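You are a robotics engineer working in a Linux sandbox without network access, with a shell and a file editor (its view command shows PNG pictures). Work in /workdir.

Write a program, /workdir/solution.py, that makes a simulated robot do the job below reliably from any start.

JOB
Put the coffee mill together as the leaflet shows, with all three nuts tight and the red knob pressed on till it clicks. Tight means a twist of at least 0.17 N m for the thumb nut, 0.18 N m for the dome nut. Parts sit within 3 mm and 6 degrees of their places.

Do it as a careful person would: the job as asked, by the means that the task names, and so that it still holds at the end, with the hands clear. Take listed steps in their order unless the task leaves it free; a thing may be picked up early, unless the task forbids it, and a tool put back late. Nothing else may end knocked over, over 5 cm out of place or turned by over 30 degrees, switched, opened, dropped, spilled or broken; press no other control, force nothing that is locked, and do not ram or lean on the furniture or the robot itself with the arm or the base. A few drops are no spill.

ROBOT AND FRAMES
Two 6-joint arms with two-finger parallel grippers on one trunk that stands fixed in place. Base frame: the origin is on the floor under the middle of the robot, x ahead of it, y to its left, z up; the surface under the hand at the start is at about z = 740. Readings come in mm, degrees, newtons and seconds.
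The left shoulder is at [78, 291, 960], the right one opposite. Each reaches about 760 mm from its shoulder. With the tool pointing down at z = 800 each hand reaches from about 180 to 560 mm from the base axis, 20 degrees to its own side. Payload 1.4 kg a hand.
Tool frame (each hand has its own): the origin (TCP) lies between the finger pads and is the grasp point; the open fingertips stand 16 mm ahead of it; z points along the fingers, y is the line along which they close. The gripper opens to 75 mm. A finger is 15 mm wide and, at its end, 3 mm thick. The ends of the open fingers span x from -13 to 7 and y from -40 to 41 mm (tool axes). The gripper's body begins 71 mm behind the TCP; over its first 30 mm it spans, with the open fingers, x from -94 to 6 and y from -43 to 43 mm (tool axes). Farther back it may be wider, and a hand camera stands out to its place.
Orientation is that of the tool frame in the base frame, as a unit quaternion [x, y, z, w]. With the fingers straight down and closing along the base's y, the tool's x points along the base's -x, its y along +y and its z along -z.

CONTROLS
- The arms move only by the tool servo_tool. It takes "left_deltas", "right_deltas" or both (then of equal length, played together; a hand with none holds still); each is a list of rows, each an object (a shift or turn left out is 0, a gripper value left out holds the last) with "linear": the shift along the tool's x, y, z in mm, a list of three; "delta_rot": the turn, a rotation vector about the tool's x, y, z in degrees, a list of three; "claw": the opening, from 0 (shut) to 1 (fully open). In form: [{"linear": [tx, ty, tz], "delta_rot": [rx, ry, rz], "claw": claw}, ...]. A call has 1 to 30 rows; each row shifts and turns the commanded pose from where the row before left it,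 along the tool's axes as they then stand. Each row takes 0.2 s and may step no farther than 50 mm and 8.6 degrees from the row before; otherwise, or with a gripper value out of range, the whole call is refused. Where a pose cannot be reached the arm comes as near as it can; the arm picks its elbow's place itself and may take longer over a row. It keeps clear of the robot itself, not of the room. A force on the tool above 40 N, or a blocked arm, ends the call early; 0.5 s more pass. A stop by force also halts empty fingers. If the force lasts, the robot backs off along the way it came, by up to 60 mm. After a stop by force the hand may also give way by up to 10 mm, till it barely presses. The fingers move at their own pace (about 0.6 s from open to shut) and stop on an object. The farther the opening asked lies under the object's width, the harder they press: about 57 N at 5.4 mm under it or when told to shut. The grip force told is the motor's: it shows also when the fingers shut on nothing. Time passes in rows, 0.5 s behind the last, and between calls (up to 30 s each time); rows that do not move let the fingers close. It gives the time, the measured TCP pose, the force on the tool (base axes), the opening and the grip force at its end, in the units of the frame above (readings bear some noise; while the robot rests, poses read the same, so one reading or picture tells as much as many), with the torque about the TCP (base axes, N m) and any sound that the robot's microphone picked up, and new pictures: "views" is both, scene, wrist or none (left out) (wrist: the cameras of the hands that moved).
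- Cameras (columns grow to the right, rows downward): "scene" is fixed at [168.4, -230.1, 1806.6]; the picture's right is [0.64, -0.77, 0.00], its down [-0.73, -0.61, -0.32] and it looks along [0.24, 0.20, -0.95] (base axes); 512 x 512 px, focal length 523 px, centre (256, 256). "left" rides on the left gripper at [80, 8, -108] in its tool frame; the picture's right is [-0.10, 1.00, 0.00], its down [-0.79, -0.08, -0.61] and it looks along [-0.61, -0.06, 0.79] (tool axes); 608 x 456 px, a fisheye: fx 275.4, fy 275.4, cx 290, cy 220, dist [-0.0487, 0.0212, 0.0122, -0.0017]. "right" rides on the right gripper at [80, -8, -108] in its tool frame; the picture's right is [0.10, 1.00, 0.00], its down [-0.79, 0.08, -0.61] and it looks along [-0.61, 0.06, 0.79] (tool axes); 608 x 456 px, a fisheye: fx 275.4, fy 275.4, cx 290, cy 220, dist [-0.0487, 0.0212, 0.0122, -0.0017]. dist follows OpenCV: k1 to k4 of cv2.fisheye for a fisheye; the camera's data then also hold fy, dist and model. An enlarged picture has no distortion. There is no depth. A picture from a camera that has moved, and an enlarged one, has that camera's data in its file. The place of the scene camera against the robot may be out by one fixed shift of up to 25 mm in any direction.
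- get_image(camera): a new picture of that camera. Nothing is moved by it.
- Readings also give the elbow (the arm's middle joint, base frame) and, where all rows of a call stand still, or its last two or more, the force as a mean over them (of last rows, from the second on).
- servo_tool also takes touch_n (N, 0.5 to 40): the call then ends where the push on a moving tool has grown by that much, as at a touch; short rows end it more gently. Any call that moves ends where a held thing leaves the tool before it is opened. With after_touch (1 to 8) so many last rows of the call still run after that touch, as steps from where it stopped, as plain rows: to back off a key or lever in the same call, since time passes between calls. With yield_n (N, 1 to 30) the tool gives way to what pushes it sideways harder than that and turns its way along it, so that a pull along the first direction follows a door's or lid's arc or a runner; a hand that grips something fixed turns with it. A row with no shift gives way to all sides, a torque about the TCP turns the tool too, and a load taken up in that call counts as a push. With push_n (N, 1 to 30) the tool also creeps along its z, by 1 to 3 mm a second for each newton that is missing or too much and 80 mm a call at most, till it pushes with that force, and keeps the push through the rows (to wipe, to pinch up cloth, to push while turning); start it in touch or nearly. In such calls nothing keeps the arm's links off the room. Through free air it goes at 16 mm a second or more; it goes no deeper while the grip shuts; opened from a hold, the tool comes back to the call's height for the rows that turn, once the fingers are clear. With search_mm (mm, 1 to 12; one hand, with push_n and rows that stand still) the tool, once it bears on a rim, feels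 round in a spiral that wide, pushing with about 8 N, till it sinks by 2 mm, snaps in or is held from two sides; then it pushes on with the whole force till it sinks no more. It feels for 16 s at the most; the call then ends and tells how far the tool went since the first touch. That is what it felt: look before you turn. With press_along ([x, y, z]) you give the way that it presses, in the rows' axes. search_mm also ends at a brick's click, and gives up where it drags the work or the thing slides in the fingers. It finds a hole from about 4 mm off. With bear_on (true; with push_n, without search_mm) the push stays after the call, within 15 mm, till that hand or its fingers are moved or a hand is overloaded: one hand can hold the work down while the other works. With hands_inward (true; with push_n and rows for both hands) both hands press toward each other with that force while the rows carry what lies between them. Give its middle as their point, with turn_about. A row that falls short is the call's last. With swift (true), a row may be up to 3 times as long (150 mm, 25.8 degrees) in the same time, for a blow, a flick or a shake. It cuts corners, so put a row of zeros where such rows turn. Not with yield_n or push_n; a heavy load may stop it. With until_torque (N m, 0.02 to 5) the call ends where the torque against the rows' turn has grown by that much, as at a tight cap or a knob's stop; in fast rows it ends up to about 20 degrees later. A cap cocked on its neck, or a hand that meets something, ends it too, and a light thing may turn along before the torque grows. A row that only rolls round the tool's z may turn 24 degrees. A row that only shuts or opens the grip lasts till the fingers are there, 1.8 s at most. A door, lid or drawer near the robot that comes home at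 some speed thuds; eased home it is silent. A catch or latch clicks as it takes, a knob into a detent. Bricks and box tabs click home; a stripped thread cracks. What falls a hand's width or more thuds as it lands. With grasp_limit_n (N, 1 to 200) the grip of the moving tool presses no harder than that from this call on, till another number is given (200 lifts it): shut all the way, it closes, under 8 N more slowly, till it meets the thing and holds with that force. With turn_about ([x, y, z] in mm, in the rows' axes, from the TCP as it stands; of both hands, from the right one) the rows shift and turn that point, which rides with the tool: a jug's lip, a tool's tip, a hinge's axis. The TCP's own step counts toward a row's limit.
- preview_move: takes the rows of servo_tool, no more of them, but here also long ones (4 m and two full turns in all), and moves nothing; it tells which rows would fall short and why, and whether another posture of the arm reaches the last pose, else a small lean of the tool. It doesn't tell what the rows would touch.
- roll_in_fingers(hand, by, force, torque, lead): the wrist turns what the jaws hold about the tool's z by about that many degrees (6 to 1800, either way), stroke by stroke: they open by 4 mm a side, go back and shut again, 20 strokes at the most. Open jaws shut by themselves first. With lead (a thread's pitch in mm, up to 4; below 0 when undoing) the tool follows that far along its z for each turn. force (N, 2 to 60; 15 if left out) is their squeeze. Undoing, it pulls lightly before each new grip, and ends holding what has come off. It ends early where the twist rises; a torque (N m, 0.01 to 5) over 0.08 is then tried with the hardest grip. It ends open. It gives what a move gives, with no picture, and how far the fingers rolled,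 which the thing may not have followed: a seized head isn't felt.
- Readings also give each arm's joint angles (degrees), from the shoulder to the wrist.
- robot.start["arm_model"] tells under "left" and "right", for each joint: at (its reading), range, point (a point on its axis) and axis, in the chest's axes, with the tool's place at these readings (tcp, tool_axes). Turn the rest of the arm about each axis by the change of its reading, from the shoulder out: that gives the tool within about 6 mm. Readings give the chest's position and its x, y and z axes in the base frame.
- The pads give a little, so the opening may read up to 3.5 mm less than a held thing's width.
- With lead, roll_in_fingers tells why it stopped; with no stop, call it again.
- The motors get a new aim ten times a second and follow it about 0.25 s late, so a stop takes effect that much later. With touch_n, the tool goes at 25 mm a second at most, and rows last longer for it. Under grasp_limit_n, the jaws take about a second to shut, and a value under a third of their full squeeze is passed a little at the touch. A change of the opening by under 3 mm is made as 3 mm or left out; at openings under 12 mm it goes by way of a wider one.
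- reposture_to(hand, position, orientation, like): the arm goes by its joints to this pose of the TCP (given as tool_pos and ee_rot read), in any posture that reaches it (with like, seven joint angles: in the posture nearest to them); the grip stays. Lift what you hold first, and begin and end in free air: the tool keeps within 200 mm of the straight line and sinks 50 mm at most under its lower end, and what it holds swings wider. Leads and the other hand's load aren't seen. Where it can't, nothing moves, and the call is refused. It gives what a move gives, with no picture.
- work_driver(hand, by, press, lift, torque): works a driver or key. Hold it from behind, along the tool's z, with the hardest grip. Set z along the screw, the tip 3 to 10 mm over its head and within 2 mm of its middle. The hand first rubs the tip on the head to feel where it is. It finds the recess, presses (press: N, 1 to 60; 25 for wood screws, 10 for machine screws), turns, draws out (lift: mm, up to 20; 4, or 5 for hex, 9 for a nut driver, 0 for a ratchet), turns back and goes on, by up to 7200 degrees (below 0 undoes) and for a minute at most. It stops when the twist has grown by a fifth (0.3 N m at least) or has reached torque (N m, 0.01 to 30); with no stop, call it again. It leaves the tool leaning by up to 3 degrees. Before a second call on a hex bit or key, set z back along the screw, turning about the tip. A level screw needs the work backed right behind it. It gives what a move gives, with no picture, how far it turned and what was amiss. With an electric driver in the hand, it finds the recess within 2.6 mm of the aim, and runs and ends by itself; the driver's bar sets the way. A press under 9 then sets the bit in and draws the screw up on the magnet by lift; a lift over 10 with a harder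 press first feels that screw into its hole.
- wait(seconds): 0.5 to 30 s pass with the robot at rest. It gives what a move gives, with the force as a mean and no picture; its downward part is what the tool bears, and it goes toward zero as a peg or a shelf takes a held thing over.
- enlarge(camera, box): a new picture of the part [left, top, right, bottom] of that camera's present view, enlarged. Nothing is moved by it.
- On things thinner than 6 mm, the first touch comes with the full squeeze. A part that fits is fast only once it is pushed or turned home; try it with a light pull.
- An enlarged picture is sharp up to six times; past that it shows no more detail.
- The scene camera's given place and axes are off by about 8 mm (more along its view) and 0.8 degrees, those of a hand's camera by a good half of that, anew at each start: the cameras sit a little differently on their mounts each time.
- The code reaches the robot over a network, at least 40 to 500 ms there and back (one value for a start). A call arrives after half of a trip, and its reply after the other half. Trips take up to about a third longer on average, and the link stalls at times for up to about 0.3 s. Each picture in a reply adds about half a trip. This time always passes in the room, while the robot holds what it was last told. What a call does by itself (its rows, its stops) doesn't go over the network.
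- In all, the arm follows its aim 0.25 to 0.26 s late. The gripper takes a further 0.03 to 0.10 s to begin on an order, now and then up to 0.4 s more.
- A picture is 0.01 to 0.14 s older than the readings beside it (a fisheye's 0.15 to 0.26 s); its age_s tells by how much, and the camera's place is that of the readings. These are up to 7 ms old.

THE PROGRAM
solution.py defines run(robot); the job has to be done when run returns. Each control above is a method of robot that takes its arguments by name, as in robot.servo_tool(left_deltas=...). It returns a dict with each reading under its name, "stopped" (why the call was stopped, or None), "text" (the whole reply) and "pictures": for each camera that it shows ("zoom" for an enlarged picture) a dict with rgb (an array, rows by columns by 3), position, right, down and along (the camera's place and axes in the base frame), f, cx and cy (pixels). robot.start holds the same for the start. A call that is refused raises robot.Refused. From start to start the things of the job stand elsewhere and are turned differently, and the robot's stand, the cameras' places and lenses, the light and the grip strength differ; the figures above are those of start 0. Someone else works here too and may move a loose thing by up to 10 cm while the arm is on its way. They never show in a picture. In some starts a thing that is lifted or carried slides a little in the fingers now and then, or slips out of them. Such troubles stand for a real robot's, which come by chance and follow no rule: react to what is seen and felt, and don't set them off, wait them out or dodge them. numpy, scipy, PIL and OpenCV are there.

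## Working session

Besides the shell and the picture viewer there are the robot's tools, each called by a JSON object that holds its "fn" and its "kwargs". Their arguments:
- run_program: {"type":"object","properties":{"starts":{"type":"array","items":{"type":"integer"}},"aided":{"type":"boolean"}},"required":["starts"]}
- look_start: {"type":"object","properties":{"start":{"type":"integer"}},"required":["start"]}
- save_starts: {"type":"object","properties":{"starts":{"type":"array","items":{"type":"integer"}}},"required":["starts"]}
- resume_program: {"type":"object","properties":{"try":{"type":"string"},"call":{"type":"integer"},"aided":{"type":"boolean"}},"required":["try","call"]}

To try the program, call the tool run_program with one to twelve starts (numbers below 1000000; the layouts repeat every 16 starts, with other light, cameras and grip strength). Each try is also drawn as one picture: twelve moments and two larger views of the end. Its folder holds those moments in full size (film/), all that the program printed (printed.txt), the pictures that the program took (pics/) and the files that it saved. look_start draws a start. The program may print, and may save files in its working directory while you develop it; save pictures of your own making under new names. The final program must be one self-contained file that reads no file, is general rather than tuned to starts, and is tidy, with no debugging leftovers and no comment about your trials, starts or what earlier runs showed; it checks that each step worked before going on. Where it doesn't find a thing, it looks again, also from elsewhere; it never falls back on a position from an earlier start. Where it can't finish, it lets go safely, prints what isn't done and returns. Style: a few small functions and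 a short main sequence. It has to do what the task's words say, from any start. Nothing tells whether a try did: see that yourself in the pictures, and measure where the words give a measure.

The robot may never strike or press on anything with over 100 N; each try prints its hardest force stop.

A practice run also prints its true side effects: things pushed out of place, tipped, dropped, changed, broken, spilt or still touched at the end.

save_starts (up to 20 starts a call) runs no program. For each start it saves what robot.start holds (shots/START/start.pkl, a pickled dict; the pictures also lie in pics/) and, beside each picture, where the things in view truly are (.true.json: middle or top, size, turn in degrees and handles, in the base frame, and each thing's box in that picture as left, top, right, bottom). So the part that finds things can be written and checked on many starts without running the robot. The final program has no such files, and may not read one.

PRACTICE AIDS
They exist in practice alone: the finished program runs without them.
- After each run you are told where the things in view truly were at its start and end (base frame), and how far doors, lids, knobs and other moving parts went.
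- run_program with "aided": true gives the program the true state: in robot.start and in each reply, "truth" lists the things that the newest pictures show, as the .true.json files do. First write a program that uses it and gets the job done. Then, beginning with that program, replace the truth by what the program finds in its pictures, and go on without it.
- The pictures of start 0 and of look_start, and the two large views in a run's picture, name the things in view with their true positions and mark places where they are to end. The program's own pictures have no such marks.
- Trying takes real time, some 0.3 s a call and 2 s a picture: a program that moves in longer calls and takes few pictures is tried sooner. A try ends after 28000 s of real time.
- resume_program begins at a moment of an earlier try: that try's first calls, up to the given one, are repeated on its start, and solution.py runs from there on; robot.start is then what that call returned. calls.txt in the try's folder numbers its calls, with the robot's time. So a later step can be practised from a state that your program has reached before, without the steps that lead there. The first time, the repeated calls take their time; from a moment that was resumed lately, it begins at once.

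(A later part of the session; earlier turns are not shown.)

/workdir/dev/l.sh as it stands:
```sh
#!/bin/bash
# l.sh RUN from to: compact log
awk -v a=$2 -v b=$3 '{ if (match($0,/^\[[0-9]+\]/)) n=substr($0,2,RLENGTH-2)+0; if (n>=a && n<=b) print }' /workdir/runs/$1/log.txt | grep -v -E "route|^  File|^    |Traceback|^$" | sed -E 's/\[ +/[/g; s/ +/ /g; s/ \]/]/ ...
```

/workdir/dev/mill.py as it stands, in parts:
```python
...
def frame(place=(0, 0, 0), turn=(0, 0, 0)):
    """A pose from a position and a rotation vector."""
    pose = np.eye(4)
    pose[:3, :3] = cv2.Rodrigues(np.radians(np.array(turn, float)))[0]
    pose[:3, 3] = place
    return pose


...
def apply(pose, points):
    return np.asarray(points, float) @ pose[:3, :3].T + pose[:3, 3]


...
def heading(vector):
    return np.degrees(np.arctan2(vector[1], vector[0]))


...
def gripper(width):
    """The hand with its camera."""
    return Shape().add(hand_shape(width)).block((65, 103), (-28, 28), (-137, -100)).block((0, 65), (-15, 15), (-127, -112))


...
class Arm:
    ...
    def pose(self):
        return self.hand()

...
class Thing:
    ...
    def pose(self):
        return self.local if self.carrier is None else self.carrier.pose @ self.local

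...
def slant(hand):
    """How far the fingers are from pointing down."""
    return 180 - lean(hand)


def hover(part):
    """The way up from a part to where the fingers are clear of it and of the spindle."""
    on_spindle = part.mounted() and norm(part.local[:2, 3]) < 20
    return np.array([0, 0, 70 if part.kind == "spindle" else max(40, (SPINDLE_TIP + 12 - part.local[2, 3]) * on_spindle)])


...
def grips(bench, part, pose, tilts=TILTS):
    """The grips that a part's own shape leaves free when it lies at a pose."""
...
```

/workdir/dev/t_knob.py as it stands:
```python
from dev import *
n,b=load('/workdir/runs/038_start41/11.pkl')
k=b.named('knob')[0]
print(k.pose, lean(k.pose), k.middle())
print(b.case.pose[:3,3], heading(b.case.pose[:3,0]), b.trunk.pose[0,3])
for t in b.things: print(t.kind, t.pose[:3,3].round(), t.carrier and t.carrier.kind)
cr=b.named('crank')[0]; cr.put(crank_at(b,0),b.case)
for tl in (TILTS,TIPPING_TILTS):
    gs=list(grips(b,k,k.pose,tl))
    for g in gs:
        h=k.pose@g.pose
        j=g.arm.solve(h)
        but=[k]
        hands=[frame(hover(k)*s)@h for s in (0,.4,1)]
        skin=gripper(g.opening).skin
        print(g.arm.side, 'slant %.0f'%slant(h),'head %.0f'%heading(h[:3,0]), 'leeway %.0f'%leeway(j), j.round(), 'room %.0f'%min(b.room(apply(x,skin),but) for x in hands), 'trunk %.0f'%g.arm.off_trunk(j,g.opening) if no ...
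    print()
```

```bash
cd /workdir/dev; cat ../src/l_case.py; cat mock.py
```

```text
# ---------------------------------------------------------------- the case and its drawer

DRAWER_HOME, PULL = shift(0, -62, 12), np.array([0, -26.7, 24.5])
SUPERSTRUCTURE = Shape().turned((36, TOP), (36, 200)).block((-62, 62), (-62, 62), (TOP, 120)).block((-48, 48), (-90, 0), (12, 57))


def awkwardness(case):
    """How hard it is for upright hands to turn the three nuts when the case stands so; at 9 they can't."""
    reach = min(norm(case[:2, 3] - shoulder(side)[:2]) for side in SIDES)
    strokes = [max(stroke(side, case, stud) for side in SIDES) for stud in STUDS]
    if not 260 < reach < 375 or min(strokes) < 50:
        return 9
    return sum(100 / stroke for stroke in strokes) - 1.6 + max(0, reach - 355) / 40 + abs(case[1, 3]) / 400


def pushes(bench):
    """The ways of setting the shut fingers against the drawer's pull."""
    for yaw, tilt, lean_out in product(range(0, 360, 30), (0, 16, 32, 48), (12, 24)):
        hand = about((0, 0, 21), (lean_out, 0, 0)) @ pinching((0, 0, 21), yaw, tilt)
        skin = apply(hand, gripper(0).skin)
        for arm in bench.arms:
            yield Grip(arm, shift(y=PULL[1] - skin[skin[:, 2] < 33, 1].max()) @ hand, -SPARE)


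def drawer_fits(bench, case):
    """Tells whether the hands can slide the drawer in when the case stands so."""
    trial, drawer = Bench(bench.arms, case), Thing("drawer", case @ DRAWER_HOME)
    trial.things += [thing for thing in bench.things if thing.kind not in SHAPES]
    out = case[:3, :3] @ (0, -1, 0)
    return (min(thing.gap(drawer.skin() + 125 * out) for thing in trial.things[1:]) > 12
            and any(grip.ease(trial, frame(out * DRAWER_LEFT_OUT) @ drawer.pose, 80 * out + (0, 0, 30), ()) > 0.6
                    for grip in grips(trial, drawer, drawer.pose, (0, 16, 32)) if grip.pose[1, 3] < 10)
            and any(push.ease(trial, drawer.pose, 65 * out + (0, 0, 20), ()) > 0.5 for push in pushes(trial)))


def can_take(bench, part):
    return any(grip.ease(bench, part.pose, hover(part), [part]) > 0.35 for grip in grips(bench, part, part.pose))


def hemmed_in(bench, case):
    """The parts that can be taken now, but not when the mill is built up there."""
    trial = Bench(bench.arms, case)
    trial.things += [Thing("mill", case, SUPERSTRUCTURE)] + [thing for thing in bench.things[2:] if thing.carrier is None]
    return [part for part in bench.loose() if not can_take(trial, part) and can_take(bench, part)]


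def zone(start, goal, lane):
    """The corners of the ground that the case needs on its way, and the drawer before it."""
    corners = [apply(between(start, goal, share), list(product((-70, 70), (-70, 70), [0]))) for share in np.linspace(0, 1, 13)]
    return corners + [apply(goal, list(product((-44, 44), (-200, -70), [0])))] * lane


def stand_for(bench, lane):
    """The best pose for the case, with a lane for the drawer or handy for the nuts, and what is in the way."""
    now, options = on_mat(*bench.case.pose[:2, 3], heading(bench.case.pose[:3, 0])), []
    for dx, dy, by in product(range(-300, 141, 20), range(-160, 161, 20), range(-180, 180, 12)):
        case = shift(dx, dy) @ now @ turn(z=by)
        effort = (np.hypot(dx, dy) / 250 + abs(by) / 150 + (by / 130) ** 2 + 1) * any((dx, dy, by))
        later = min(awkwardness(case), 1.8 + norm(case[:2, 3] - (300, 0)) / 250 if lane else 9)
        if bench.trunk.pose[0, 3] + 265 < case[0, 3] < 600 and later < 9:
            options.append((effort + later, case, any((dx, dy, by))))
    things = [thing for thing in bench.things if thing.carrier is None and thing not in (bench.case, bench.trunk)]
    costs = [{"spindle": 2.5, "drawer": 1.5}.get(thing.kind, 1) if thing.kind in KIT and can_take(bench, thing) else 99
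             for thing in things]
    marks = np.array([footprint([thing.skin()], 16) for thing in things] + [~bench.inside(-5)])
    marks[:, footprint([bench.case.skin()], 3)] = False
    lane_marks = marks & np.array([thing.kind != "drawer" for thing in things] + [True])[:, None, None]
    least, plan = 50, None
    for effort, case, moves in sorted(options, key=lambda option: option[0]):
        if effort < least:
            blocking = marks[:, footprint(zone(now, case, False))].any(1) | lane_marks[:, footprint(zone(case, case, lane))].any(1)
            cost = effort + np.dot(costs + [99], blocking)
            if cost < least and (not lane or drawer_fits(bench, case)):
                least, plan = cost, (case if moves else None, [thing for thing, blocks in zip(things, blocking) if blocks])
    if plan is None:
        raise Failed("there is no good place for the case")
    return plan


def skim(bench, goal):
    """Carries the case toward a pose, just over the mat, as far as one grip serves."""
    case = bench.case
    pairs = rated(bench, case, case.pose, grips(bench, case, case.pose, TILTS[:6]))
    for share in (1, 0.7, 0.5, 0.3):
        stop = between(level(case.pose), goal, share)
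        halfway = between(level(case.pose), goal, share / 2)
        plan = choose(bench, case, [pair for pair in pairs if pair[1].ease(bench, halfway, hover(case), [case]) > 0], [stop], hover(case))
        if plan:
            break
    else:
        raise Failed("no grip serves for the case")
    grip, arm = plan[0], plan[0].arm
    log("skim", arm.side, share, slant(grip.pose), grip.pose[:3, 3], stop[:2, 3], heading(stop[:3, 0]))
    take(bench, case, grip)
    start = level(case.pose)
    steps = int(norm(untwist(inv(start) @ stop) / (10, 10, 10, 4, 4, 4))) + 1
    arm.move(above(start @ inv(case.local), 14))
    arm.follow([arm.solve(above(between(start, stop, k / steps) @ inv(case.local), 14)) for k in range(1, steps + 1)])
    log("skimmed", untwist(inv(stop) @ case.pose))
    arm.move(above(stop @ inv(case.local), 5))
    arm.load = NO_LOAD
    arm.move(above(stop @ inv(case.local), 2))
    log("lowered", untwist(inv(stop) @ case.pose))
    let_go(arm, case, hover(case))
    see_mill(bench, arm.look(case.middle(), 140))


def find_case(bench):
    """Looks for the case where it was, and then all round there."""
    case = bench.case
    view, now = bench.watch(case.middle(), 170, [case, *bench.carried(case)]), on_mat(*case.pose[:2, 3], heading(case.pose[:3, 0]))
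    case.put(now)
    pose, found, _ = see_case(view, now, bench.solids([case]))
    if found < 0.6:
        view = view.arm.look()
        guesses = [shift(x, y) @ now @ turn(z=yaw) for x, y, yaw in product((-70, 0, 70), (-70, 0, 70), range(-40, 41, 8))]
        case.put(seek(view, CASE, guesses, 45, within(15, 3), tries=8, slack=3)[0])
        view = bench.watch(case.middle(), 170, [case, *bench.carried(case)])
        pose, found, _ = see_case(view, case.pose, bench.solids([case]))
    log("case", case, view, pose, found, [])
    case.put(now if found < 0.5 else pose)
    if found < 0.5:
        raise Failed("the case was not found")


def stand_case(bench, lane):
    """Clears the ground that is needed and moves the case, till it stands well."""
    for _ in range(5):
        goal, blocking = stand_for(bench, lane)
        stand = bench.case.pose if goal is None else goal
        blocking += [part for part in hemmed_in(bench, stand) if part not in blocking]
        log("stand", stand[:2, 3], heading(stand[:3, 0]), goal is None, [thing.kind for thing in blocking])
        later = stand if awkwardness(stand) < 1.8 else on_mat(300, 0, heading(stand[:3, 0]))
        bench.reserved = footprint(zone(level(bench.case.pose), stand, lane) + zone(stand, later, False), 20)
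        for part in sorted(blocking, key=lambda part: -norm(part.middle() - bench.case.middle())):
            carry(bench, part, shifting(bench, part))
        if goal is None:
            return
        skim(bench, goal)
    raise Failed("the case does not come to stand well")


def push_home(bench, drawer):
    """Pushes the drawer in by its pull, with the shut fingers."""
    home = bench.case.pose @ DRAWER_HOME
    _, ahead, higher = apply(inv(home) @ drawer.pose, PULL) - PULL
    out = 9 - ahead
    push = max(pushes(bench), key=lambda push: push.ease(bench, home, -out * home[:3, 1], [drawer])
               * (1.2 if norm(push.arm.pose[:3, 3] - home[:3, 3]) < 200 else 1))
    arm = push.arm

    def hand(out, up=0):
        return bench.case.pose @ DRAWER_HOME @ shift(0, -out, up) @ push.pose

    log("push", arm.side, slant(push.pose), heading(push.pose[:3, 1]) - 90)
    arm.jaws(0)
    bench.travel(arm, hand(out, 25))
    see_mill(bench, arm.look(bench.case.middle(), 140))
    arm.move(hand(out, 0.7 * higher), 1.5)
    arm.follow(arm.straight(hand(-8), step=6))
    log("pushed", untwist(inv(hand(0)) @ arm.pose), arm.reply[arm.side + "_contact_force"])
    arm.move(hand(12))
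    drawer.put(bench.case.pose @ DRAWER_HOME, bench.case)
    bench.travel(arm, raised(arm, arm.joints, 100))


def shut_drawer(bench, drawer):
    """Looks at the drawer in the case, and pushes it till it is home."""
    drawer.seat.local = DRAWER_HOME
    for tolerance in (1.5, 2, 2.5, 2.5, 2.8):
        drawer.seat.watch(70, 0.5)
        if drawer.seat.miss()[2] < tolerance:
            return
        push_home(bench, drawer)
    raise Failed("the drawer does not go home")


def insert_drawer(bench, drawer):
    if drawer.carrier is None or drawer.seat.miss()[2] > 90:
        stand_case(bench, True)
        bench.reserved[:] = False
        fitting = Fitting(bench, drawer, [0], (0, -62))
        fitting.enter(fitting.seat.entries[0], 16)
        fitting.look()
        fitting.slide(DRAWER_LEFT_OUT)
        let_go(fitting.arm, drawer, (0, 0, 30), bench.case)
    shut_drawer(bench, drawer)
"""kinematic mock: checks the planning logic on the saved layouts"""
import os; os.environ['OMP_NUM_THREADS']=os.environ['OPENBLAS_NUM_THREADS']='1'
from dev import *
import dev, lay
class Mock:
    class Refused(Exception): pass
    def __init__(s,S):
        s.start=load(f'/workdir/shots/{S}/start.pkl'); s.r=dict(s.start); s.r['text']=''; s.r['stopped']=None; s.t=0; s.expect=0; s.b=None; s.hits=set()
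        s.T={k:frame(s.start[k+'_tool_pos'],Rotation.from_quat(s.start[k+'_ee_rot']).as_rotvec(degrees=True)) for k in SIDES}
    def reply(s):
        for k in SIDES:
            T=s.T[k]; a=[a for a in s.b.arms if a.side==k][0]; q=inverse(k,T); T=forward(k,q+a.sag(q+a.sag(q+a.sag(q)))) if a.load[1] else T
            s.r[k+'_tool_pos']=T[:3,3]; s.r[k+'_ee_rot']=Rotation.from_matrix(T[:3,:3]).as_quat(); s.r[k+'_ft_torque']=[0,0,.4]
        return dict(s.r)
    def reposture_to(s,**k): s.t+=1.5; return s.reply()
    def servo_tool(s,**k):
        s.t+=.7
        for side in SIDES:
            a=[a for a in s.b.arms if a.side==side][0]
            for row in k.get(side+'_deltas',[]):
                s.t+=.2
                if 'claw' in row: s.r[side+'_grip_width']=max(row['claw']*75,s.expect if row['claw']*75<s.expect else 0)
                if 'linear' in row:
                    s.T[side]=s.T[side]@frame(row['linear'],row['delta_rot']); q=inverse(side,s.T[side])
                    if leeway(q)<0: s.hits.add(('LIMIT',side))
                    elif CHECK:
                        q=q+a.sag(q+a.sag(q+a.sag(q))); H=a.hand(q); load=s.b.carried(a); P=apply(H,gripper(round(s.r[side+'_grip_width'])).skin)
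                        for t in s.b.things:
                            if t in load: continue
                            g=t.gap(P)
                            if g<-1.5 and not(t.kind=='crank' and s.r[side+'_grip_width']<31 and norm(apply(inv(t.pose),H[:3,3])[:2])>50) and not(t.kind in('thumb nut','dome nut','drawer') and t.carrier) and not(t is s.b.case and s.r[side+'_grip_width']>40 and abs(apply(inv(t.pose),H[:3,3])[2]-110)<15): s.hits.add(('hand',t.kind,round(g)))
                            for l in load:
                                if t.carrier is None and t is not s.b.case and t.gap(apply(H@l.local,l.shape.skin))<0: s.hits.add((l.kind,t.kind))
        return s.reply()
CHECK=len(sys.argv)>2
def layout(S,arms,robot):
    ts=lay.things(S); back={v:k for k,v in NAMES.items()}
    t=[t for t in ts if t['name']=='mill case'][0]; b=Bench(arms,true_pose('case',t)); robot.b=b
    LY=frame((0,0,12.9),(0,78,0))@shift(z=-20)
    for t in ts:
        k=back.get(t['name'])
        if k=='knob': b.things.append(Thing(k,resting(k,(*t['centre'][:2],MAT),t['yaw']+90,78)))
        elif k and k!='case': b.things.append(Thing(k,true_pose(k,t)))
        elif t['name']=='spindle rest': b.things.append(Thing('block',true_pose('b',t)))
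    if not b.named('block'): b.things.append(Thing('block',on_mat(535,-128)))
    bx,by=b.named('block')[0].pose[:2,3]; mid=by+150; fx=bx+65
    b.things.append(Thing('leaflet',on_mat(fx,mid+54*(S==2)),Shape().solid([(x,y,z) for x,z in((0,0),(-4,8),(130,268),(195,0)) for y in(-215,215)])))
    b.bounds=np.array([[max(158,fx-400),mid-325],[fx+195,mid+325]])
    b.things.append(Thing('kerb',on_mat(0,mid+325+165),Shape().block((100,800),(-150,150),(0,50))))
    return b
def go(S):
    mill.FRICTION=np.full(6,.01)
    robot=Mock(S); Arm.find_fingers=lambda s:None
    arms=[Arm(robot,s) for s in SIDES]; b=layout(S,arms,robot)
    def look(s,*a): robot.t+=.5
    Arm.look=look
    for n in('locate','see_mill','see_spindle','see_square','see_crank','find_case'): setattr(mill,n,lambda *a:True)
    mill.see_held=lambda *a:1
    def see(s,view,span,*a):
        s.part.put(s.part.pose,s.base if s.part.kind=='knob' else b.case)
        if s.part.kind=='crank': s.part.put(drooping(s.pose(0,yaw=s.miss()[5]))[2],b.case)
    Seat.see=see
    def see_nut(s):
        s.nut.put(s.seat.pose(s.height),b.case)
        if s.nut.kind=='dome nut' and s.height<1: c=b.named('crank')[0]; c.local=frame((0,0,172),(0,0,heading(c.local[:3,0])))
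    Screwing.see_nut=see_nut
    def take_(bench,part,grip): robot.expect=0; grip.arm.jaws(grip.opening); robot.expect=grip.width; take(bench,part,grip)
    mill.take=take_
    if not hasattr(Fitting,'hand0'):
        Fitting.hand0=Fitting.hand; Fitting.hand=lambda s,h,*a,**k: s.hand0(max(h,0),*a,**k)
    out=[]
    def lg(tag,*a):
        if tag=='stand': out.append(f'STAND{np.round(a[0]).astype(int)}{a[1]:.0f}{"=" if a[2] else ""}{a[3]}')
        if tag=='carry': out.append(f'carry:{a[0]}/{a[1][0]}{a[2]:.0f}>{a[3]:.0f}@{np.round(a[4][:2]).astype(int)}')
        if tag=='fetch': out.append(f'{a[0][:5]}/{a[1][0]}{a[2]:.0f}:{min(a[3]):.2f}')
        if tag=='skim': out.append(f'skim/{a[0][0]}{a[2]:.0f}x{a[1]}')
        if tag=='push': out.append(f'push/{a[0][0]}{a[1]:.0f}^{a[2]:.0f}')
        if tag=='press': b.arms[0].clicks=b.arms[1].clicks=1
        if tag=='steadying': out.append(f'hold{a[0][0]:.2f}')
        if tag=='crank' and abs(a[1])>5: out.append(f'crank{a[1]:.0f}')
        if tag=='ends': out.append(f'<{a[0][0]-a[0][1]}>')
        if tag=='route' and a[1]>0: out.append(f'route{a[1]}!{a[2]:.2f}')
    mill.log=lg; t0=time.process_time()
    for a in arms: a.follow(swing(a.joints,lookout(a)))
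    for kind,step in (mill.STEPS+((None,None),))[:int(os.environ.get('N',99))]:
        if kind and not [p for p in b.loose() if p.kind==kind]: out.append('no '+kind); continue
        try: assemble(b,kind,step) if kind else last_touches(b)
        except Failed as e: out.append('!!'+str(e)+str([f.name for f in traceback.extract_tb(e.__traceback__)][1:])); break
        if robot.hits: out.append('HIT'+str(sorted(robot.hits))); robot.hits=set()
    print(S,' '.join(out),f'| sim {robot.t:.0f} cpu {time.process_time()-t0:.0f}',flush=True)
if __name__=='__main__':
    for S in eval(sys.argv[1]): go(S)
```

```bash
cd /workdir/dev; cat >> t_knob.py <<'EOF'
print('-----')
for g in grips(b,k,k.pose,(0,8,16,24,-8)):
    if g.arm.side=='left': continue
    h=k.pose@g.pose
    hands=[frame(hover(k)*s)@h for s in (0,.4,1)]
    skin=gripper(g.opening).skin
    print('slant %.0f'%slant(h),'head %.0f'%heading(h[:3,0]), sorted((round(min(t.gap(apply(x,skin)) for x in hands)),t.kind) for t in b.things if t is not k)[:4])
EOF
python t_knob.py | sed -n '/-----/,$p'; grep -n "carry\|stand\|place" ../runs/038_start41/log.txt | head -20 | cut -c1-200; nproc
```

```text
-----
slant 0 head -135 [(-12, 'case'), (-3, 'crank'), (-3, 'thumb nut'), (-1, 'hopper')]
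slant 8 head -135 [(-6, 'case'), (-3, 'crank'), (3, 'hopper'), (3, 'thumb nut')]
slant 16 head -135 [(-3, 'crank'), (0, 'case'), (13, 'hopper'), (14, 'thumb nut')]
slant 24 head -135 [(-2, 'crank'), (5, 'trunk'), (10, 'case'), (27, 'hopper')]
slant 8 head -135 [(-16, 'case'), (-3, 'thumb nut'), (-2, 'crank'), (-1, 'hopper')]
slant 0 head 45 [(6, 'thumb nut'), (11, 'case'), (17, 'trunk'), (19, 'hopper')]
slant 8 head 45 [(0, 'thumb nut'), (6, 'hopper'), (7, 'case'), (9, 'crank')]
slant 16 head 45 [(-3, 'case'), (-1, 'crank'), (0, 'hopper'), (0, 'thumb nut')]
slant 24 head 45 [(-5, 'case'), (-2, 'crank'), (2, 'hopper'), (2, 'thumb nut')]
slant 8 head 45 [(6, 'trunk'), (13, 'crank'), (18, 'thumb nut'), (24, 'case')]
44:[85] stand [471.27  20.65] -78.22 False ['collar']
45:[85] carry collar right 0.0 0.19 [ 435.  -165.   739.3] 0.0
60:[128] stand [469.95  18.71] -78.57 True []
96:[185] stand [290.08  38.44] -90.86 False ['spindle']
97:[185] carry spindle left 0.0 0.23 [342.5 187.5 740. ] 0.0
113:[223] stand [295.2   41.58] -90.52 True []
204:[367] carry thumb nut left 24.0 23.98 [429.9  152.32 740.  ] 0.0
504:[791] carry dome nut right 32.0 31.89 [342.33 187.64 740.  ] 0.0
581:[929] !! the knob lies where no grip serves <assemble mount_knob __init__ fetch carry>
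589:[958] !! the knob lies where no grip serves <assemble mount_knob __init__ fetch carry>
597:[987] !! the knob lies where no grip serves <assemble mount_knob __init__ fetch carry>
605:[1016] !! the knob lies where no grip serves <assemble mount_knob __init__ fetch carry>
613:[1045] !! the knob lies where no grip serves <assemble mount_knob __init__ fetch carry>
621:[1074] !! the knob lies where no grip serves <assemble mount_knob __init__ fetch carry>
628:[1103] carry knob left 0.0 0.01 [ 304.97 -111.59  749.07] 78.0
637:[1126] carry knob right 24.0 54.02 [ 305. -115.  740.] 0.0
2
```

```bash
cd /workdir/dev; W=140 ./l.sh 038_start32 1185 1250; echo; W=140 ./l.sh 038_start45 875 935; echo;  W=140 ./l.sh 038_start47 945 1045
```

```text
[1186] refit mill #366 0.82 d[2.4 2.3 -0.3 0.1 -0.4 -0.1] at [301.9 -34.3 739.4] lean 0.3
[1186] base crank #367 0.86 d[0.2 -0.9 -0.3 -0 0 -1.2] at [301.8 -33.1 911.3] lean 0.3 [-0.34 -0.06 -0.11 -0 0 -1.17] -1.1677778105492131
[1186] crank -1.17 1.17
[1186] carry knob right 24.0 54.07 [372.5 -217.5 740] 0.0
[1190] locate knob #368 0.82 d[-0.3 3.7 0.3 0 0.4 0.1] at [373.2 -217.3 751.8] lean 78.1
[1194] locate knob #369 0.81 d[0.5 0.1 0 0.1 -0.1 -0] at [373.8 -217.3 751.9] lean 78.1
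[1197] shut knob 26.0 [-0.32 0.76 -0.27 -0.21 -0.99 -0.13]
[1199] refit knob #370 0.80 d[0.9 0.1 -0.1 0.3 -0.2 -0] at [379.2 -217.8 773.3] lean 78.3
[1202] slipped knob #371 0.69 d[-0 1.1 -0.4 5.3 0.1 -0] at [365.4 -220.6 760.9] lean 6.0
[1202] refit knob #372 0.79 d[-0.1 -0.5 -0.1 0.1 -0.1 -0] at [368.5 -220 761.1] lean 1.0
[1208] locate knob #373 0.84 d[1.7 0.8 1.2 0 -0.1 0] at [371.4 -215.9 741.2] lean 0.1
[1208] fetch knob right 8.0 (np.float64(0.92), np.float64(0.92))
[1213] locate knob #374 0.72 d[-0.5 -2.3 1.6 0.1 -0 0.2] at [373.8 -216.1 742.8] lean 0.2
[1216] locate knob #375 0.75 d[0.5 0.1 0.1 -0.1 0.1 -0] at [373.6 -215.7 742.8] lean 0.0
Held up: the knob is not where it was.
[1216] !! the knob is not where it was <assemble mount_knob __init__ fetch pick_up take approach locate>
[1223] case case #376 0.89 d[-2.1 -1.4 -1.5 -0.9 0.1 -0.2] at [299.3 -32.5 738.5] lean 0.9
[1243] inspected knob #377 0.77 d[0 -0 0 -0 -0 -0] at [372.9 -214.5 741.1] lean 0.3 [377.5 -217.5 740]
[1243] knob 0.77 [372.96 -214.49 759.14] 0.31
[1245] refit mill #378 0.81 d[0.2 -0.1 0.6 0.5 -0.1 0.2] at [299.9 -32.7 739.1] lean 0.4
[1245] base crank #379 0.86 d[0.1 0.1 0.2 0 0 -0.4] at [301.3 -32.2 911.3] lean 0.4 [-0.21 0.34 0.14 -0 0.01 -0.39] -1.5595077974859224
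[1245] crank -1.56 1.56
[1245] fetch knob right 8.0 (np.float64(0.92), np.float64(0.92))
[1249] locate knob #380 0.74 d[0.5 -2.8 1.7 -0.1 0.1 0.8] at [373.4 -217.3 742.8] lean 0.4

[878] locate knob #256 0.86 d[-0.6 -0.3 1 0.1 0.1 0] at [273.6 53.8 749.9] lean 78.1
[882] locate knob #257 0.82 d[0.7 -0.6 0.8 0.1 0 0] at [274.8 54.1 749.6] lean 78.3
[884] shut knob 25.9 [0.3 0.43 -0.23 -0.17 -1.14 -0.33]
[886] slipped knob #258 0.72 d[0.4 2.8 -0.7 7 -0.1 -0] at [275.8 57.5 777.5] lean 84.9
[886] refit knob #259 0.79 d[0.7 0.5 -0.5 0.5 -0.1 -0] at [276.8 57.4 773.2] lean 78.4
[889] refit knob #260 0.80 d[-0.5 -0.4 -0 -0.2 0.1 -0] at [280.1 50.7 761.7] lean 0.5
[895] locate knob #261 0.84 d[-1.5 0.6 0.3 -0 0.1 -0] at [281.3 54 740.3] lean 0.1
[895] fetch knob left 16.0 (np.float64(0.84), np.float64(0.84))
[901] locate knob #262 0.68 d[-0.8 -4.7 1.8 0.1 0 -0.1] at [283.3 58.3 742.2] lean 0.1
[904] locate knob #263 0.71 d[1.1 3.6 -1.3 0.2 0.1 -0.1] at [281.3 55 740.9] lean 0.3
Held up: the knob is not where it was.
[904] !! the knob is not where it was <assemble mount_knob __init__ fetch pick_up take approach locate>
[911] case case #264 0.89 d[-1.5 -2 -0.5 -0 -0.2 -0.3] at [390.4 154.1 739.5] lean 0.2
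[930] inspected knob #265 0.81 d[0 -0 -0 0 0 -0] at [282.4 55.6 741.4] lean 0.1 [282.5 55 740]
[930] knob 0.81 [282.38 55.62 759.44] 0.11
[933] refit mill #266 0.87 d[-0.5 0.6 -0.3 0.1 0.2 0.3] at [389.4 154.2 739.2] lean 0.1
[933] base crank #267 0.89 d[0.4 -0 0.2 -0 0 0.1] at [389.9 154.2 911.4] lean 0.0 [0.45 -0.13 0.21 -0.01 0 0.09] 1.1806996137328711
[933] crank 1.18 -1.18
[933] fetch knob left 16.0 (np.float64(0.84), np.float64(0.71))

[947] locate knob #278 0.94 d[-2.1 -0.8 0.4 0 -1.1 -0.2] at [383.3 -79.8 750.2] lean 78.2
[949] shut knob 26.1 [-0.19 -0.04 -0.2 -1.34 0.35 0.32]
[951] refit knob #279 0.94 d[-0.4 0.4 0 0 -0.1 -0] at [384.2 -80.9 771.5] lean 78.3
[954] refit knob #280 0.92 d[-0 0 -0.3 -0 -0.1 0] at [390.5 -80.2 765.5] lean 0.6
[960] locate knob #281 1.00 d[0.8 -0.8 2.2 0 -0 -0] at [390.1 -81.1 742.2] lean 0.0
[960] fetch knob left 8.0 (np.float64(0.92), np.float64(0.92))
[965] locate knob #282 0.83 d[-2.5 -0.7 0.8 0.1 -0.4 -0] at [387.9 -80.2 743.1] lean 0.4
[975] locate knob #283 0.70 d[-0 -1.5 0.4 0.3 -0.1 1.8] at [387 -81.3 743.5] lean 0.6
Held up: the knob is not where it was.
[975] !! the knob is not where it was <assemble mount_knob __init__ fetch pick_up take approach locate>
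[983] case case #284 0.93 d[0.7 -0.9 0.4 -0.6 0.1 0.1] at [359.1 122.8 740.4] lean 0.6
[1002] inspected knob #285 0.76 d[-0 0 0 -0 0 0] at [392.8 -80.5 741.2] lean 0.2 [395 -82.5 740]
[1002] knob 0.76 [392.9 -80.54 759.16] 0.25
[1005] refit mill #286 0.84 d[-2.5 -0.4 1.1 0.4 0.1 0.1] at [361.4 123.7 741.5] lean 0.3
[1005] base crank #287 0.85 d[-0.3 -0 0 0 -0 -0] at [361.1 122.9 913.4] lean 0.3 [0.11 -0.04 -0.04 0 0 -0.01] 0.7106347587438414
[1005] crank 0.71 -0.71
[1005] fetch knob left 8.0 (np.float64(0.92), np.float64(0.92))
[1009] locate knob #288 0.67 d[-4.1 -1.6 1.5 0.1 -0 -0.7] at [388.8 -82.1 742.6] lean 0.2
[1012] locate knob #289 0.63 d[-0.8 -0.2 1 -0.1 -0.1 -0.1] at [388.1 -82.3 743.7] lean 0.1
Held up: the knob is not where it was.
[1012] !! the knob is not where it was <assemble mount_knob __init__ fetch pick_up take approach locate>
[1020] case case #290 0.94 d[2.7 0.8 0.1 -0.4 0.1 -0.2] at [359.2 122.2 740.1] lean 0.4
[1039] inspected knob #291 0.79 d[0 -0 0 -0 0 -0] at [392.5 -80.5 741.2] lean 0.3 [395 -80 740]
[1039] knob 0.79 [392.54 -80.49 759.16] 0.3
[1042] refit mill #292 0.84 d[-1 0.6 1.1 0.1 -0.2 0.2] at [360.2 121.9 741.2] lean 0.3
[1042] base crank #293 0.82 d[0.3 -0.1 -0 -0 0 -0] at [360.3 121.2 913.1] lean 0.3 [0.39 -0.13 -0.08 0 0.01 -0.04] 0.6706944583005467
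[1042] crank 0.67 -0.67
[1042] fetch knob left 8.0 (np.float64(0.92), np.float64(0.92))
```

```bash
cd /workdir/dev; python m.py 4 1 ../runs/038_start32/v/375.jpg ../runs/038_start45/v/263.jpg ../runs/038_start47/v/283.jpg ../runs/038_start47/v/289.jpg; cat ../src/b_vision.py | sed -n 95,200p; cat rep.py
```

```text
            sights = np.c_[(sights[:, :2] * unit(rim.points[:, :2])).sum(1), sights[:, 2]]
            grazed = (sights @ below) * (sights @ above) < 0
            points.append(rim.points[grazed])
            ways.append(rim.ways[grazed])
        return np.vstack(points), np.vstack(ways)


def hidden(points, eye, solids):
    """Which points lie behind one of the solids."""
    behind = np.zeros(len(points), bool)
    for planes in solids:
        rate = (eye - points) @ planes[:, :3].T
        share = (-0.06 - points @ planes[:, :3].T - planes[:, 3]) / np.where(abs(rate) < 1e-9, 1e-9, rate)
        behind |= np.where(rate < 0, share, 0).max(1).clip(0) < np.where(rate >= 0, share, 1).min(1)
    return behind


def gap(points, solids):
    """Roughly the least distance from the points to the solids; below 0 inside."""
    return min([(points @ planes[:, :3].T + planes[:, 3]).max(1).min(initial=999) for planes in solids] + [999])


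def tint(vivid):
    """The logarithms of green over red and of green over blue."""
    return (vivid[..., 1:2] - vivid[..., ::2]) / 2.8


class View:
    """A picture with its camera's pose and the solids that stand in its way."""

    def __init__(self, picture, camera, screens=()):
        self.rgb, self.camera, self.screens = picture["rgb"], camera, list(screens)
        self.f, self.dist = picture["f"], picture.get("dist")
        self.centre = np.array([picture["cx"], picture["cy"]]) - 0.5
        image = cv2.GaussianBlur(np.log(self.rgb.astype(np.float32) + 20), (0, 0), 1.0)
        self.vivid, self.grains, self.copies = cv2.transform(image, 2.8 * np.eye(3) - 2 / 3), {}, {}
        self.noise = np.median(norm(self.vivid[2::4] - self.vivid[:-2:4], axis=2)) / 2

    def shrunk(self, factor):
        """The same view with fewer pixels."""
        if factor > 1 and factor not in self.copies:
            rgb = cv2.resize(self.rgb, None, fx=1 / factor, fy=1 / factor, interpolation=cv2.INTER_AREA)
            cx, cy = (self.centre + 0.5) / factor
            picture = {"rgb": rgb, "f": self.f / factor, "cx": cx, "cy": cy, "dist": self.dist}
            self.copies[factor] = View(picture, self.camera, self.screens)
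        return self.copies.get(factor, self)

    def bend(self, angle):
        return 1 + angle ** 2 * np.polyval(self.dist[::-1], angle ** 2)

    def project(self, points):
        local = apply(inv(self.camera), points)
        if self.dist is None:
            return local[..., :2] / local[..., 2:].clip(1e-3) * self.f + self.centre
        angle = np.arctan2(norm(local[..., :2], axis=-1, keepdims=True), local[..., 2:])
        return unit(local[..., :2]) * angle * self.bend(angle) * self.f + self.centre

    def ray(self, pixels):
        flat = (np.asarray(pixels, float) - self.centre) / self.f
        size = norm(flat, axis=-1, keepdims=True)
        angle = np.arctan(size)
        for _ in range(0 if self.dist is None else 8):
            angle = size / self.bend(angle)
        return np.concatenate([unit(flat) * np.sin(angle), np.cos(angle)], -1) @ self.camera[:3, :3].T

    def inside(self, pixels, border=4):
        return ((pixels > border) & (pixels < np.array(self.rgb.shape[1::-1]) - border - 1)).all(-1)

    def tints(self, points):
        """The tints at those of the points that are in the picture."""
        pixels = self.project(points)
        return tint(self.vivid[tuple(pixels[self.inside(pixels)].round().astype(int).T[::-1])])

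    def edges(self, shape, pose, others=()):
        """The visible edge points of a shape, their pixels and their normals in the picture."""
        eye = self.camera[:3, 3]
        points, ways = shape.outline(apply(inv(pose), eye))
        places = apply(pose, points)
        pixels = self.project(places)
        runs = self.project(apply(pose, points + 0.1 * ways)) - pixels
        keep = np.flatnonzero(self.inside(pixels) & (norm(runs, axis=1) * norm(places - eye, axis=1) > 0.02 * self.f))
        keep = keep[~hidden(places[keep], eye, [*shape.placed(pose), *others, *self.screens])]
        return points[keep], pixels[keep], unit(runs[keep]) @ [[0, 1], [-1, 0]]

    def match(self, pixels, normals, width):
        """How far along each normal the picture's nearest edge lies, and how clear it is."""
        reach = int(2 * width) + 3
        steps, profile = np.arange(-reach, reach + 1), 0
        for aside in (-2, 0, 2):
            spots = (pixels + aside * normals @ [[0, 1], [-1, 0]])[:, None] + steps[:, None] * normals[:, None]
            profile = profile + cv2.remap(self.vivid, spots.astype(np.float32), None, cv2.INTER_CUBIC,
                                          borderMode=cv2.BORDER_REPLICATE) / 3
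        slope = norm(profile[:, 2:] - profile[:, :-2], axis=2) / 2
        a, b, c, steps = slope[:, :-2], slope[:, 1:-1], slope[:, 2:], steps[2:-2]
        peaks = (b >= a) & (b > c)
        nearest = (peaks * (b - self.noise).clip(1e-4, 0.12) ** 0.8 * np.exp(-0.5 * (steps / width) ** 2)).argmax(1)
        a, b, c, peak = (table[np.arange(len(nearest)), nearest] for table in (a, b, c, peaks))
        clear = peak * ((b - 1.4 * self.noise) / 0.03).clip(0, 1)
        return steps[nearest] + peak * 0.5 * (a - c) / np.minimum(a - 2 * b + c, -1e-6), clear

    def grain(self, scale):
        """The directions of the picture's edges at a coarser scale, as doubled angles."""
        if scale not in self.grains:
            small = cv2.resize(self.vivid, None, fx=1 / scale, fy=1 / scale, interpolation=cv2.INTER_AREA)
            gx, gy = cv2.Sobel(small, -1, 1, 0) / 8, cv2.Sobel(small, -1, 0, 1) / 8
            xx, yy, xy = (gx * gx).sum(2), (gy * gy).sum(2), (gx * gy).sum(2)
"""rebuilds the views of a run from its pictures"""
from dev import *
import glob,json
def picture(f):
    d=json.load(open(f[:-4]+'.json')); d['rgb']=cv2.imread(f)[:,:,::-1].copy(); return d
def views(run,arms,upto=10**9,since=0):
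    run='/workdir/runs/'+run
    calls=[int(l.split()[0]) for l in open(run+'/calls.txt') if l.split()[-1] in('get_image','enlarge')]
    pics=sorted([f for f in glob.glob(run+'/pics/*.png') if not os.path.basename(f).startswith('000')],key=lambda f:int(os.path.basename(f).split('_')[0]))
    J=np.loadtxt(run+'/joints.txt',ndmin=2); calls=calls[len(calls)-len(pics):] if len(calls)>len(pics) else calls
    out={}; k=0
    for n,f in zip(calls,pics):
        if n>upto: break
        while k<len(J) and J[k,0]<n:
            a=arms[int(J[k,2]<0)]; a.track(J[k,3:9]); a.width=J[k,21]; k+=1
        if n<since: continue
        p=picture(f); a=min(arms,key=lambda a:norm(apply(forward(a.side,a.joints),a.mount[:3,3])-p['position']))
        v=View(p,a.camera(),hand_shape(round(a.width)).placed(a.pose)); v.arm,v.joints,v.flank=a,a.joints,a.flank; out[n]=v
    return out
def show(ims,cols=4,scale=.6):
    import m; m.montage([np.ascontiguousarray(i[::-1,::-1]) for i in ims],'/workdir/dev/m.png',cols,scale)
```

View /workdir/dev/m.png

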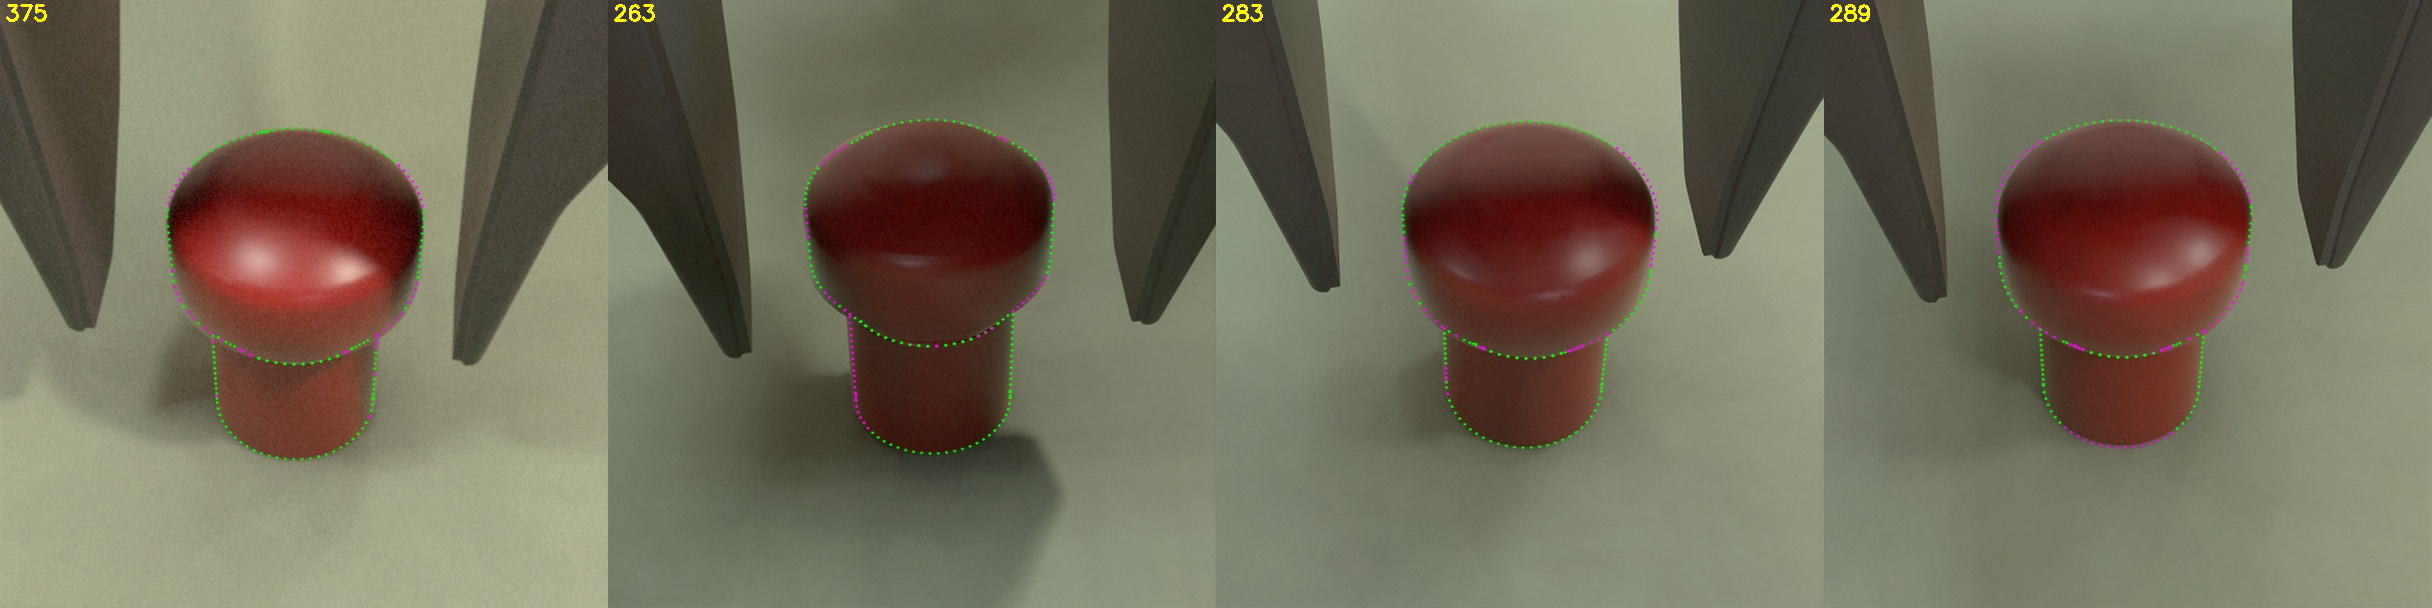

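```bash
cd /workdir/runs; for r in 03[4-8]_start*; do grep -B2 "!!.*not where it was.*locate>" $r/log.txt | grep "locate .*found" | sed "s/^/$r /" | cut -c1-150; done; echo; cat 03[68]_start*/log.txt | grep "\] locate" | awk '{for(i=1;i<=NF;i++) if($i=="found") print $3, $(i+1)}' | sort -k2 -n | head -40 | tr '\n' ';'
```

```text
034_start16 [116] locate thumb nut #23 found 0.02 moved [  4.7 -13.1  -0.    0.    0.    0. ] at [379.3 -46.4 741.1] lean 0.1
034_start18 [113] locate drawer #22 found 0.11 moved [35.  11.1 -0.1 -0.  -0.   6.1] at [231.6 140.  739.9] lean 0.2
034_start21 [304] locate hopper #79 found 0.03 moved [19.6  8.6  0.2  0.   0.   1. ] at [405.7 107.5 739.9] lean 0.1
034_start25 [84] locate collar #15 found 0.07 moved [-14.9  25.6  -0.   -0.    0.   -0. ] at [325.9  44.9 740.2] lean 0.1
034_start30 [180] locate spindle #41 found 0.36 moved [ 2.1 -1.  -0.6 -0.2 -0.1 -0.8] at [ 252.2 -154.4  739.4] lean 0.2
036_start22 [673] locate bush #161 found 0.08 moved [ 3.5 33.7 -0.   0.   0.   0. ] at [552.6 207.7 740.3] lean 0.1
036_start22 [712] locate bush #167 found 0.20 moved [ 6.6 -0.2 -0.1  0.1  0.1 -0.4] at [566.9 268.  739.9] lean 0.2
036_start22 [1588] locate crank #362 found 0.13 moved [-9.1 -0.  29.4  0.  -1.1  0. ] at [410.7  97.9 750.9] lean 90.0
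036_start23 [139] locate drawer #23 found 0.31 moved [-21.6  36.2   0.2   0.1   0.    0.3] at [182.5 219.1 738.8] lean 0.2
036_start23 [593] locate bush #152 found 0.94 moved [ 0.1  0.  -0.5  0.   0.   0.1] at [ 545.1 -238.3  742.7] lean 0.4
036_start27 [255] locate drawer #37 found 0.95 moved [-1.2  1.1  0.   0.  -0.   0.1] at [224.5 123.6 739.5] lean 0.2
036_start27 [293] locate dome nut #41 found 1.00 moved [-3.1  0.3  0.   0.   0.  -0. ] at [ 177.2 -145.1  740.6] lean 0.1
036_start27 [329] locate dome nut #45 found 0.00 moved [-39.  -29.8   0.1   0.    0.    0. ] at [ 139.8 -174.2  740.9] lean 0.1
036_start27 [363] locate dome nut #49 found 0.00 moved [-39.3 -29.8   0.1   0.   -0.    0. ] at [ 140.5 -174.3  740.9] lean 0.3
036_start27 [1156] locate dome nut #285 found 0.00 moved [-41.4 -28.5   0.1  -0.    0.   -0. ] at [ 139.2 -173.4  740.4] lean 0.2
036_start27 [1190] locate dome nut #290 found 0.00 moved [-41.4 -28.3   0.1  -0.    0.   -0. ] at [ 138.2 -172.7  740.4] lean 0.2
036_start27 [1236] locate dome nut #296 found 0.00 moved [-20.   -8.5   0.   -0.    0.   -0. ] at [ 158.3 -151.4  740.6] lean 0.2
036_start27 [1269] locate dome nut #301 found 0.00 moved [-31.4  -6.6   0.    0.    0.   -0. ] at [ 149.8 -152.3  740.8] lean 0.2
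036_start27 [1304] locate dome nut #306 found 0.62 moved [-3.   0.5 -0.   0.   0.  -0. ] at [ 178.4 -145.2  740.8] lean 0.2
036_start27 [1338] locate dome nut #311 found 0.22 moved [ 0.4 -0.   0.   0.  -0.   0. ] at [ 181.3 -145.2  740.6] lean 0.2
036_start27 [1373] locate dome nut #316 found 0.00 moved [-40.9 -28.4   0.2   0.   -0.   -0. ] at [ 140.  -173.8  741.2] lean 0.2
036_start29 [411] locate thumb nut #94 found 0.33 moved [  6.4 -11.1  -0.   -0.   -0.   -0.1] at [365.6  13.3 740.9] lean 0.2
036_start31 [707] locate collar #197 found 0.43 moved [17.3  4.2  1.2  0.   0.   0.1] at [ 754.9 -294.7  741.5] lean 0.2
038_start32 [121] locate thumb nut #21 found 0.53 moved [-0.7  0.5  0.1 -0.1  0.  -0.4] at [376.5 -35.3 740.3] lean 0.2
038_start32 [1216] locate knob #375 found 0.75 moved [ 0.5  0.1  0.1 -0.1  0.1 -0. ] at [ 373.6 -215.7  742.8] lean 0.0
038_start40 [227] locate ring burr #56 found 0.09 moved [-15.1  11.8   0.1   0.    0.   66.2] at [470.9  76.4 741.1] lean 0.1
038_start42 [722] locate dome nut #226 found 0.21 moved [ -8.  -11.8   0.    0.    0.    0. ] at [261.  32. 740.] lean 0.0
038_start44 [665] locate lid #181 found 0.06 moved [ -7.1 -11.2  -4.4  -0.   -0.    0. ] at [630.7 238.2 734.4] lean 0.3
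038_start45 [904] locate knob #263 found 0.71 moved [ 1.1  3.6 -1.3  0.2  0.1 -0.1] at [281.3  55.  740.9] lean 0.3
038_start47 [975] locate knob #283 found 0.70 moved [-0.  -1.5  0.4  0.3 -0.1  1.8] at [387.  -81.3 743.5] lean 0.6
038_start47 [1012] locate knob #289 found 0.63 moved [-0.8 -0.2  1.  -0.1 -0.1 -0.1] at [388.1 -82.3 743.7] lean 0.1

dome 0.00;dome 0.00;dome 0.00;dome 0.00;dome 0.00;dome 0.00;dome 0.00;dome 0.00;dome 0.00;lid 0.06;bush 0.08;ring 0.09;crank 0.13;bush 0.20;dome 0.21;dome 0.22;drawer 0.31;thumb 0.33;collar 0.43;knob 0.52;thumb 0.53;thumb 0.58;thumb 0.59;thumb 0.59;dome 0.60;thumb 0.60;thumb 0.60;thumb 0.60;thumb 0.60;thumb 0.60;knob 0.61;thumb 0.61;thumb 0.61;thumb 0.61;thumb 0.61;thumb 0.61;thumb 0.61;thumb 0.61;thumb 0.61;thumb 0.61;
```

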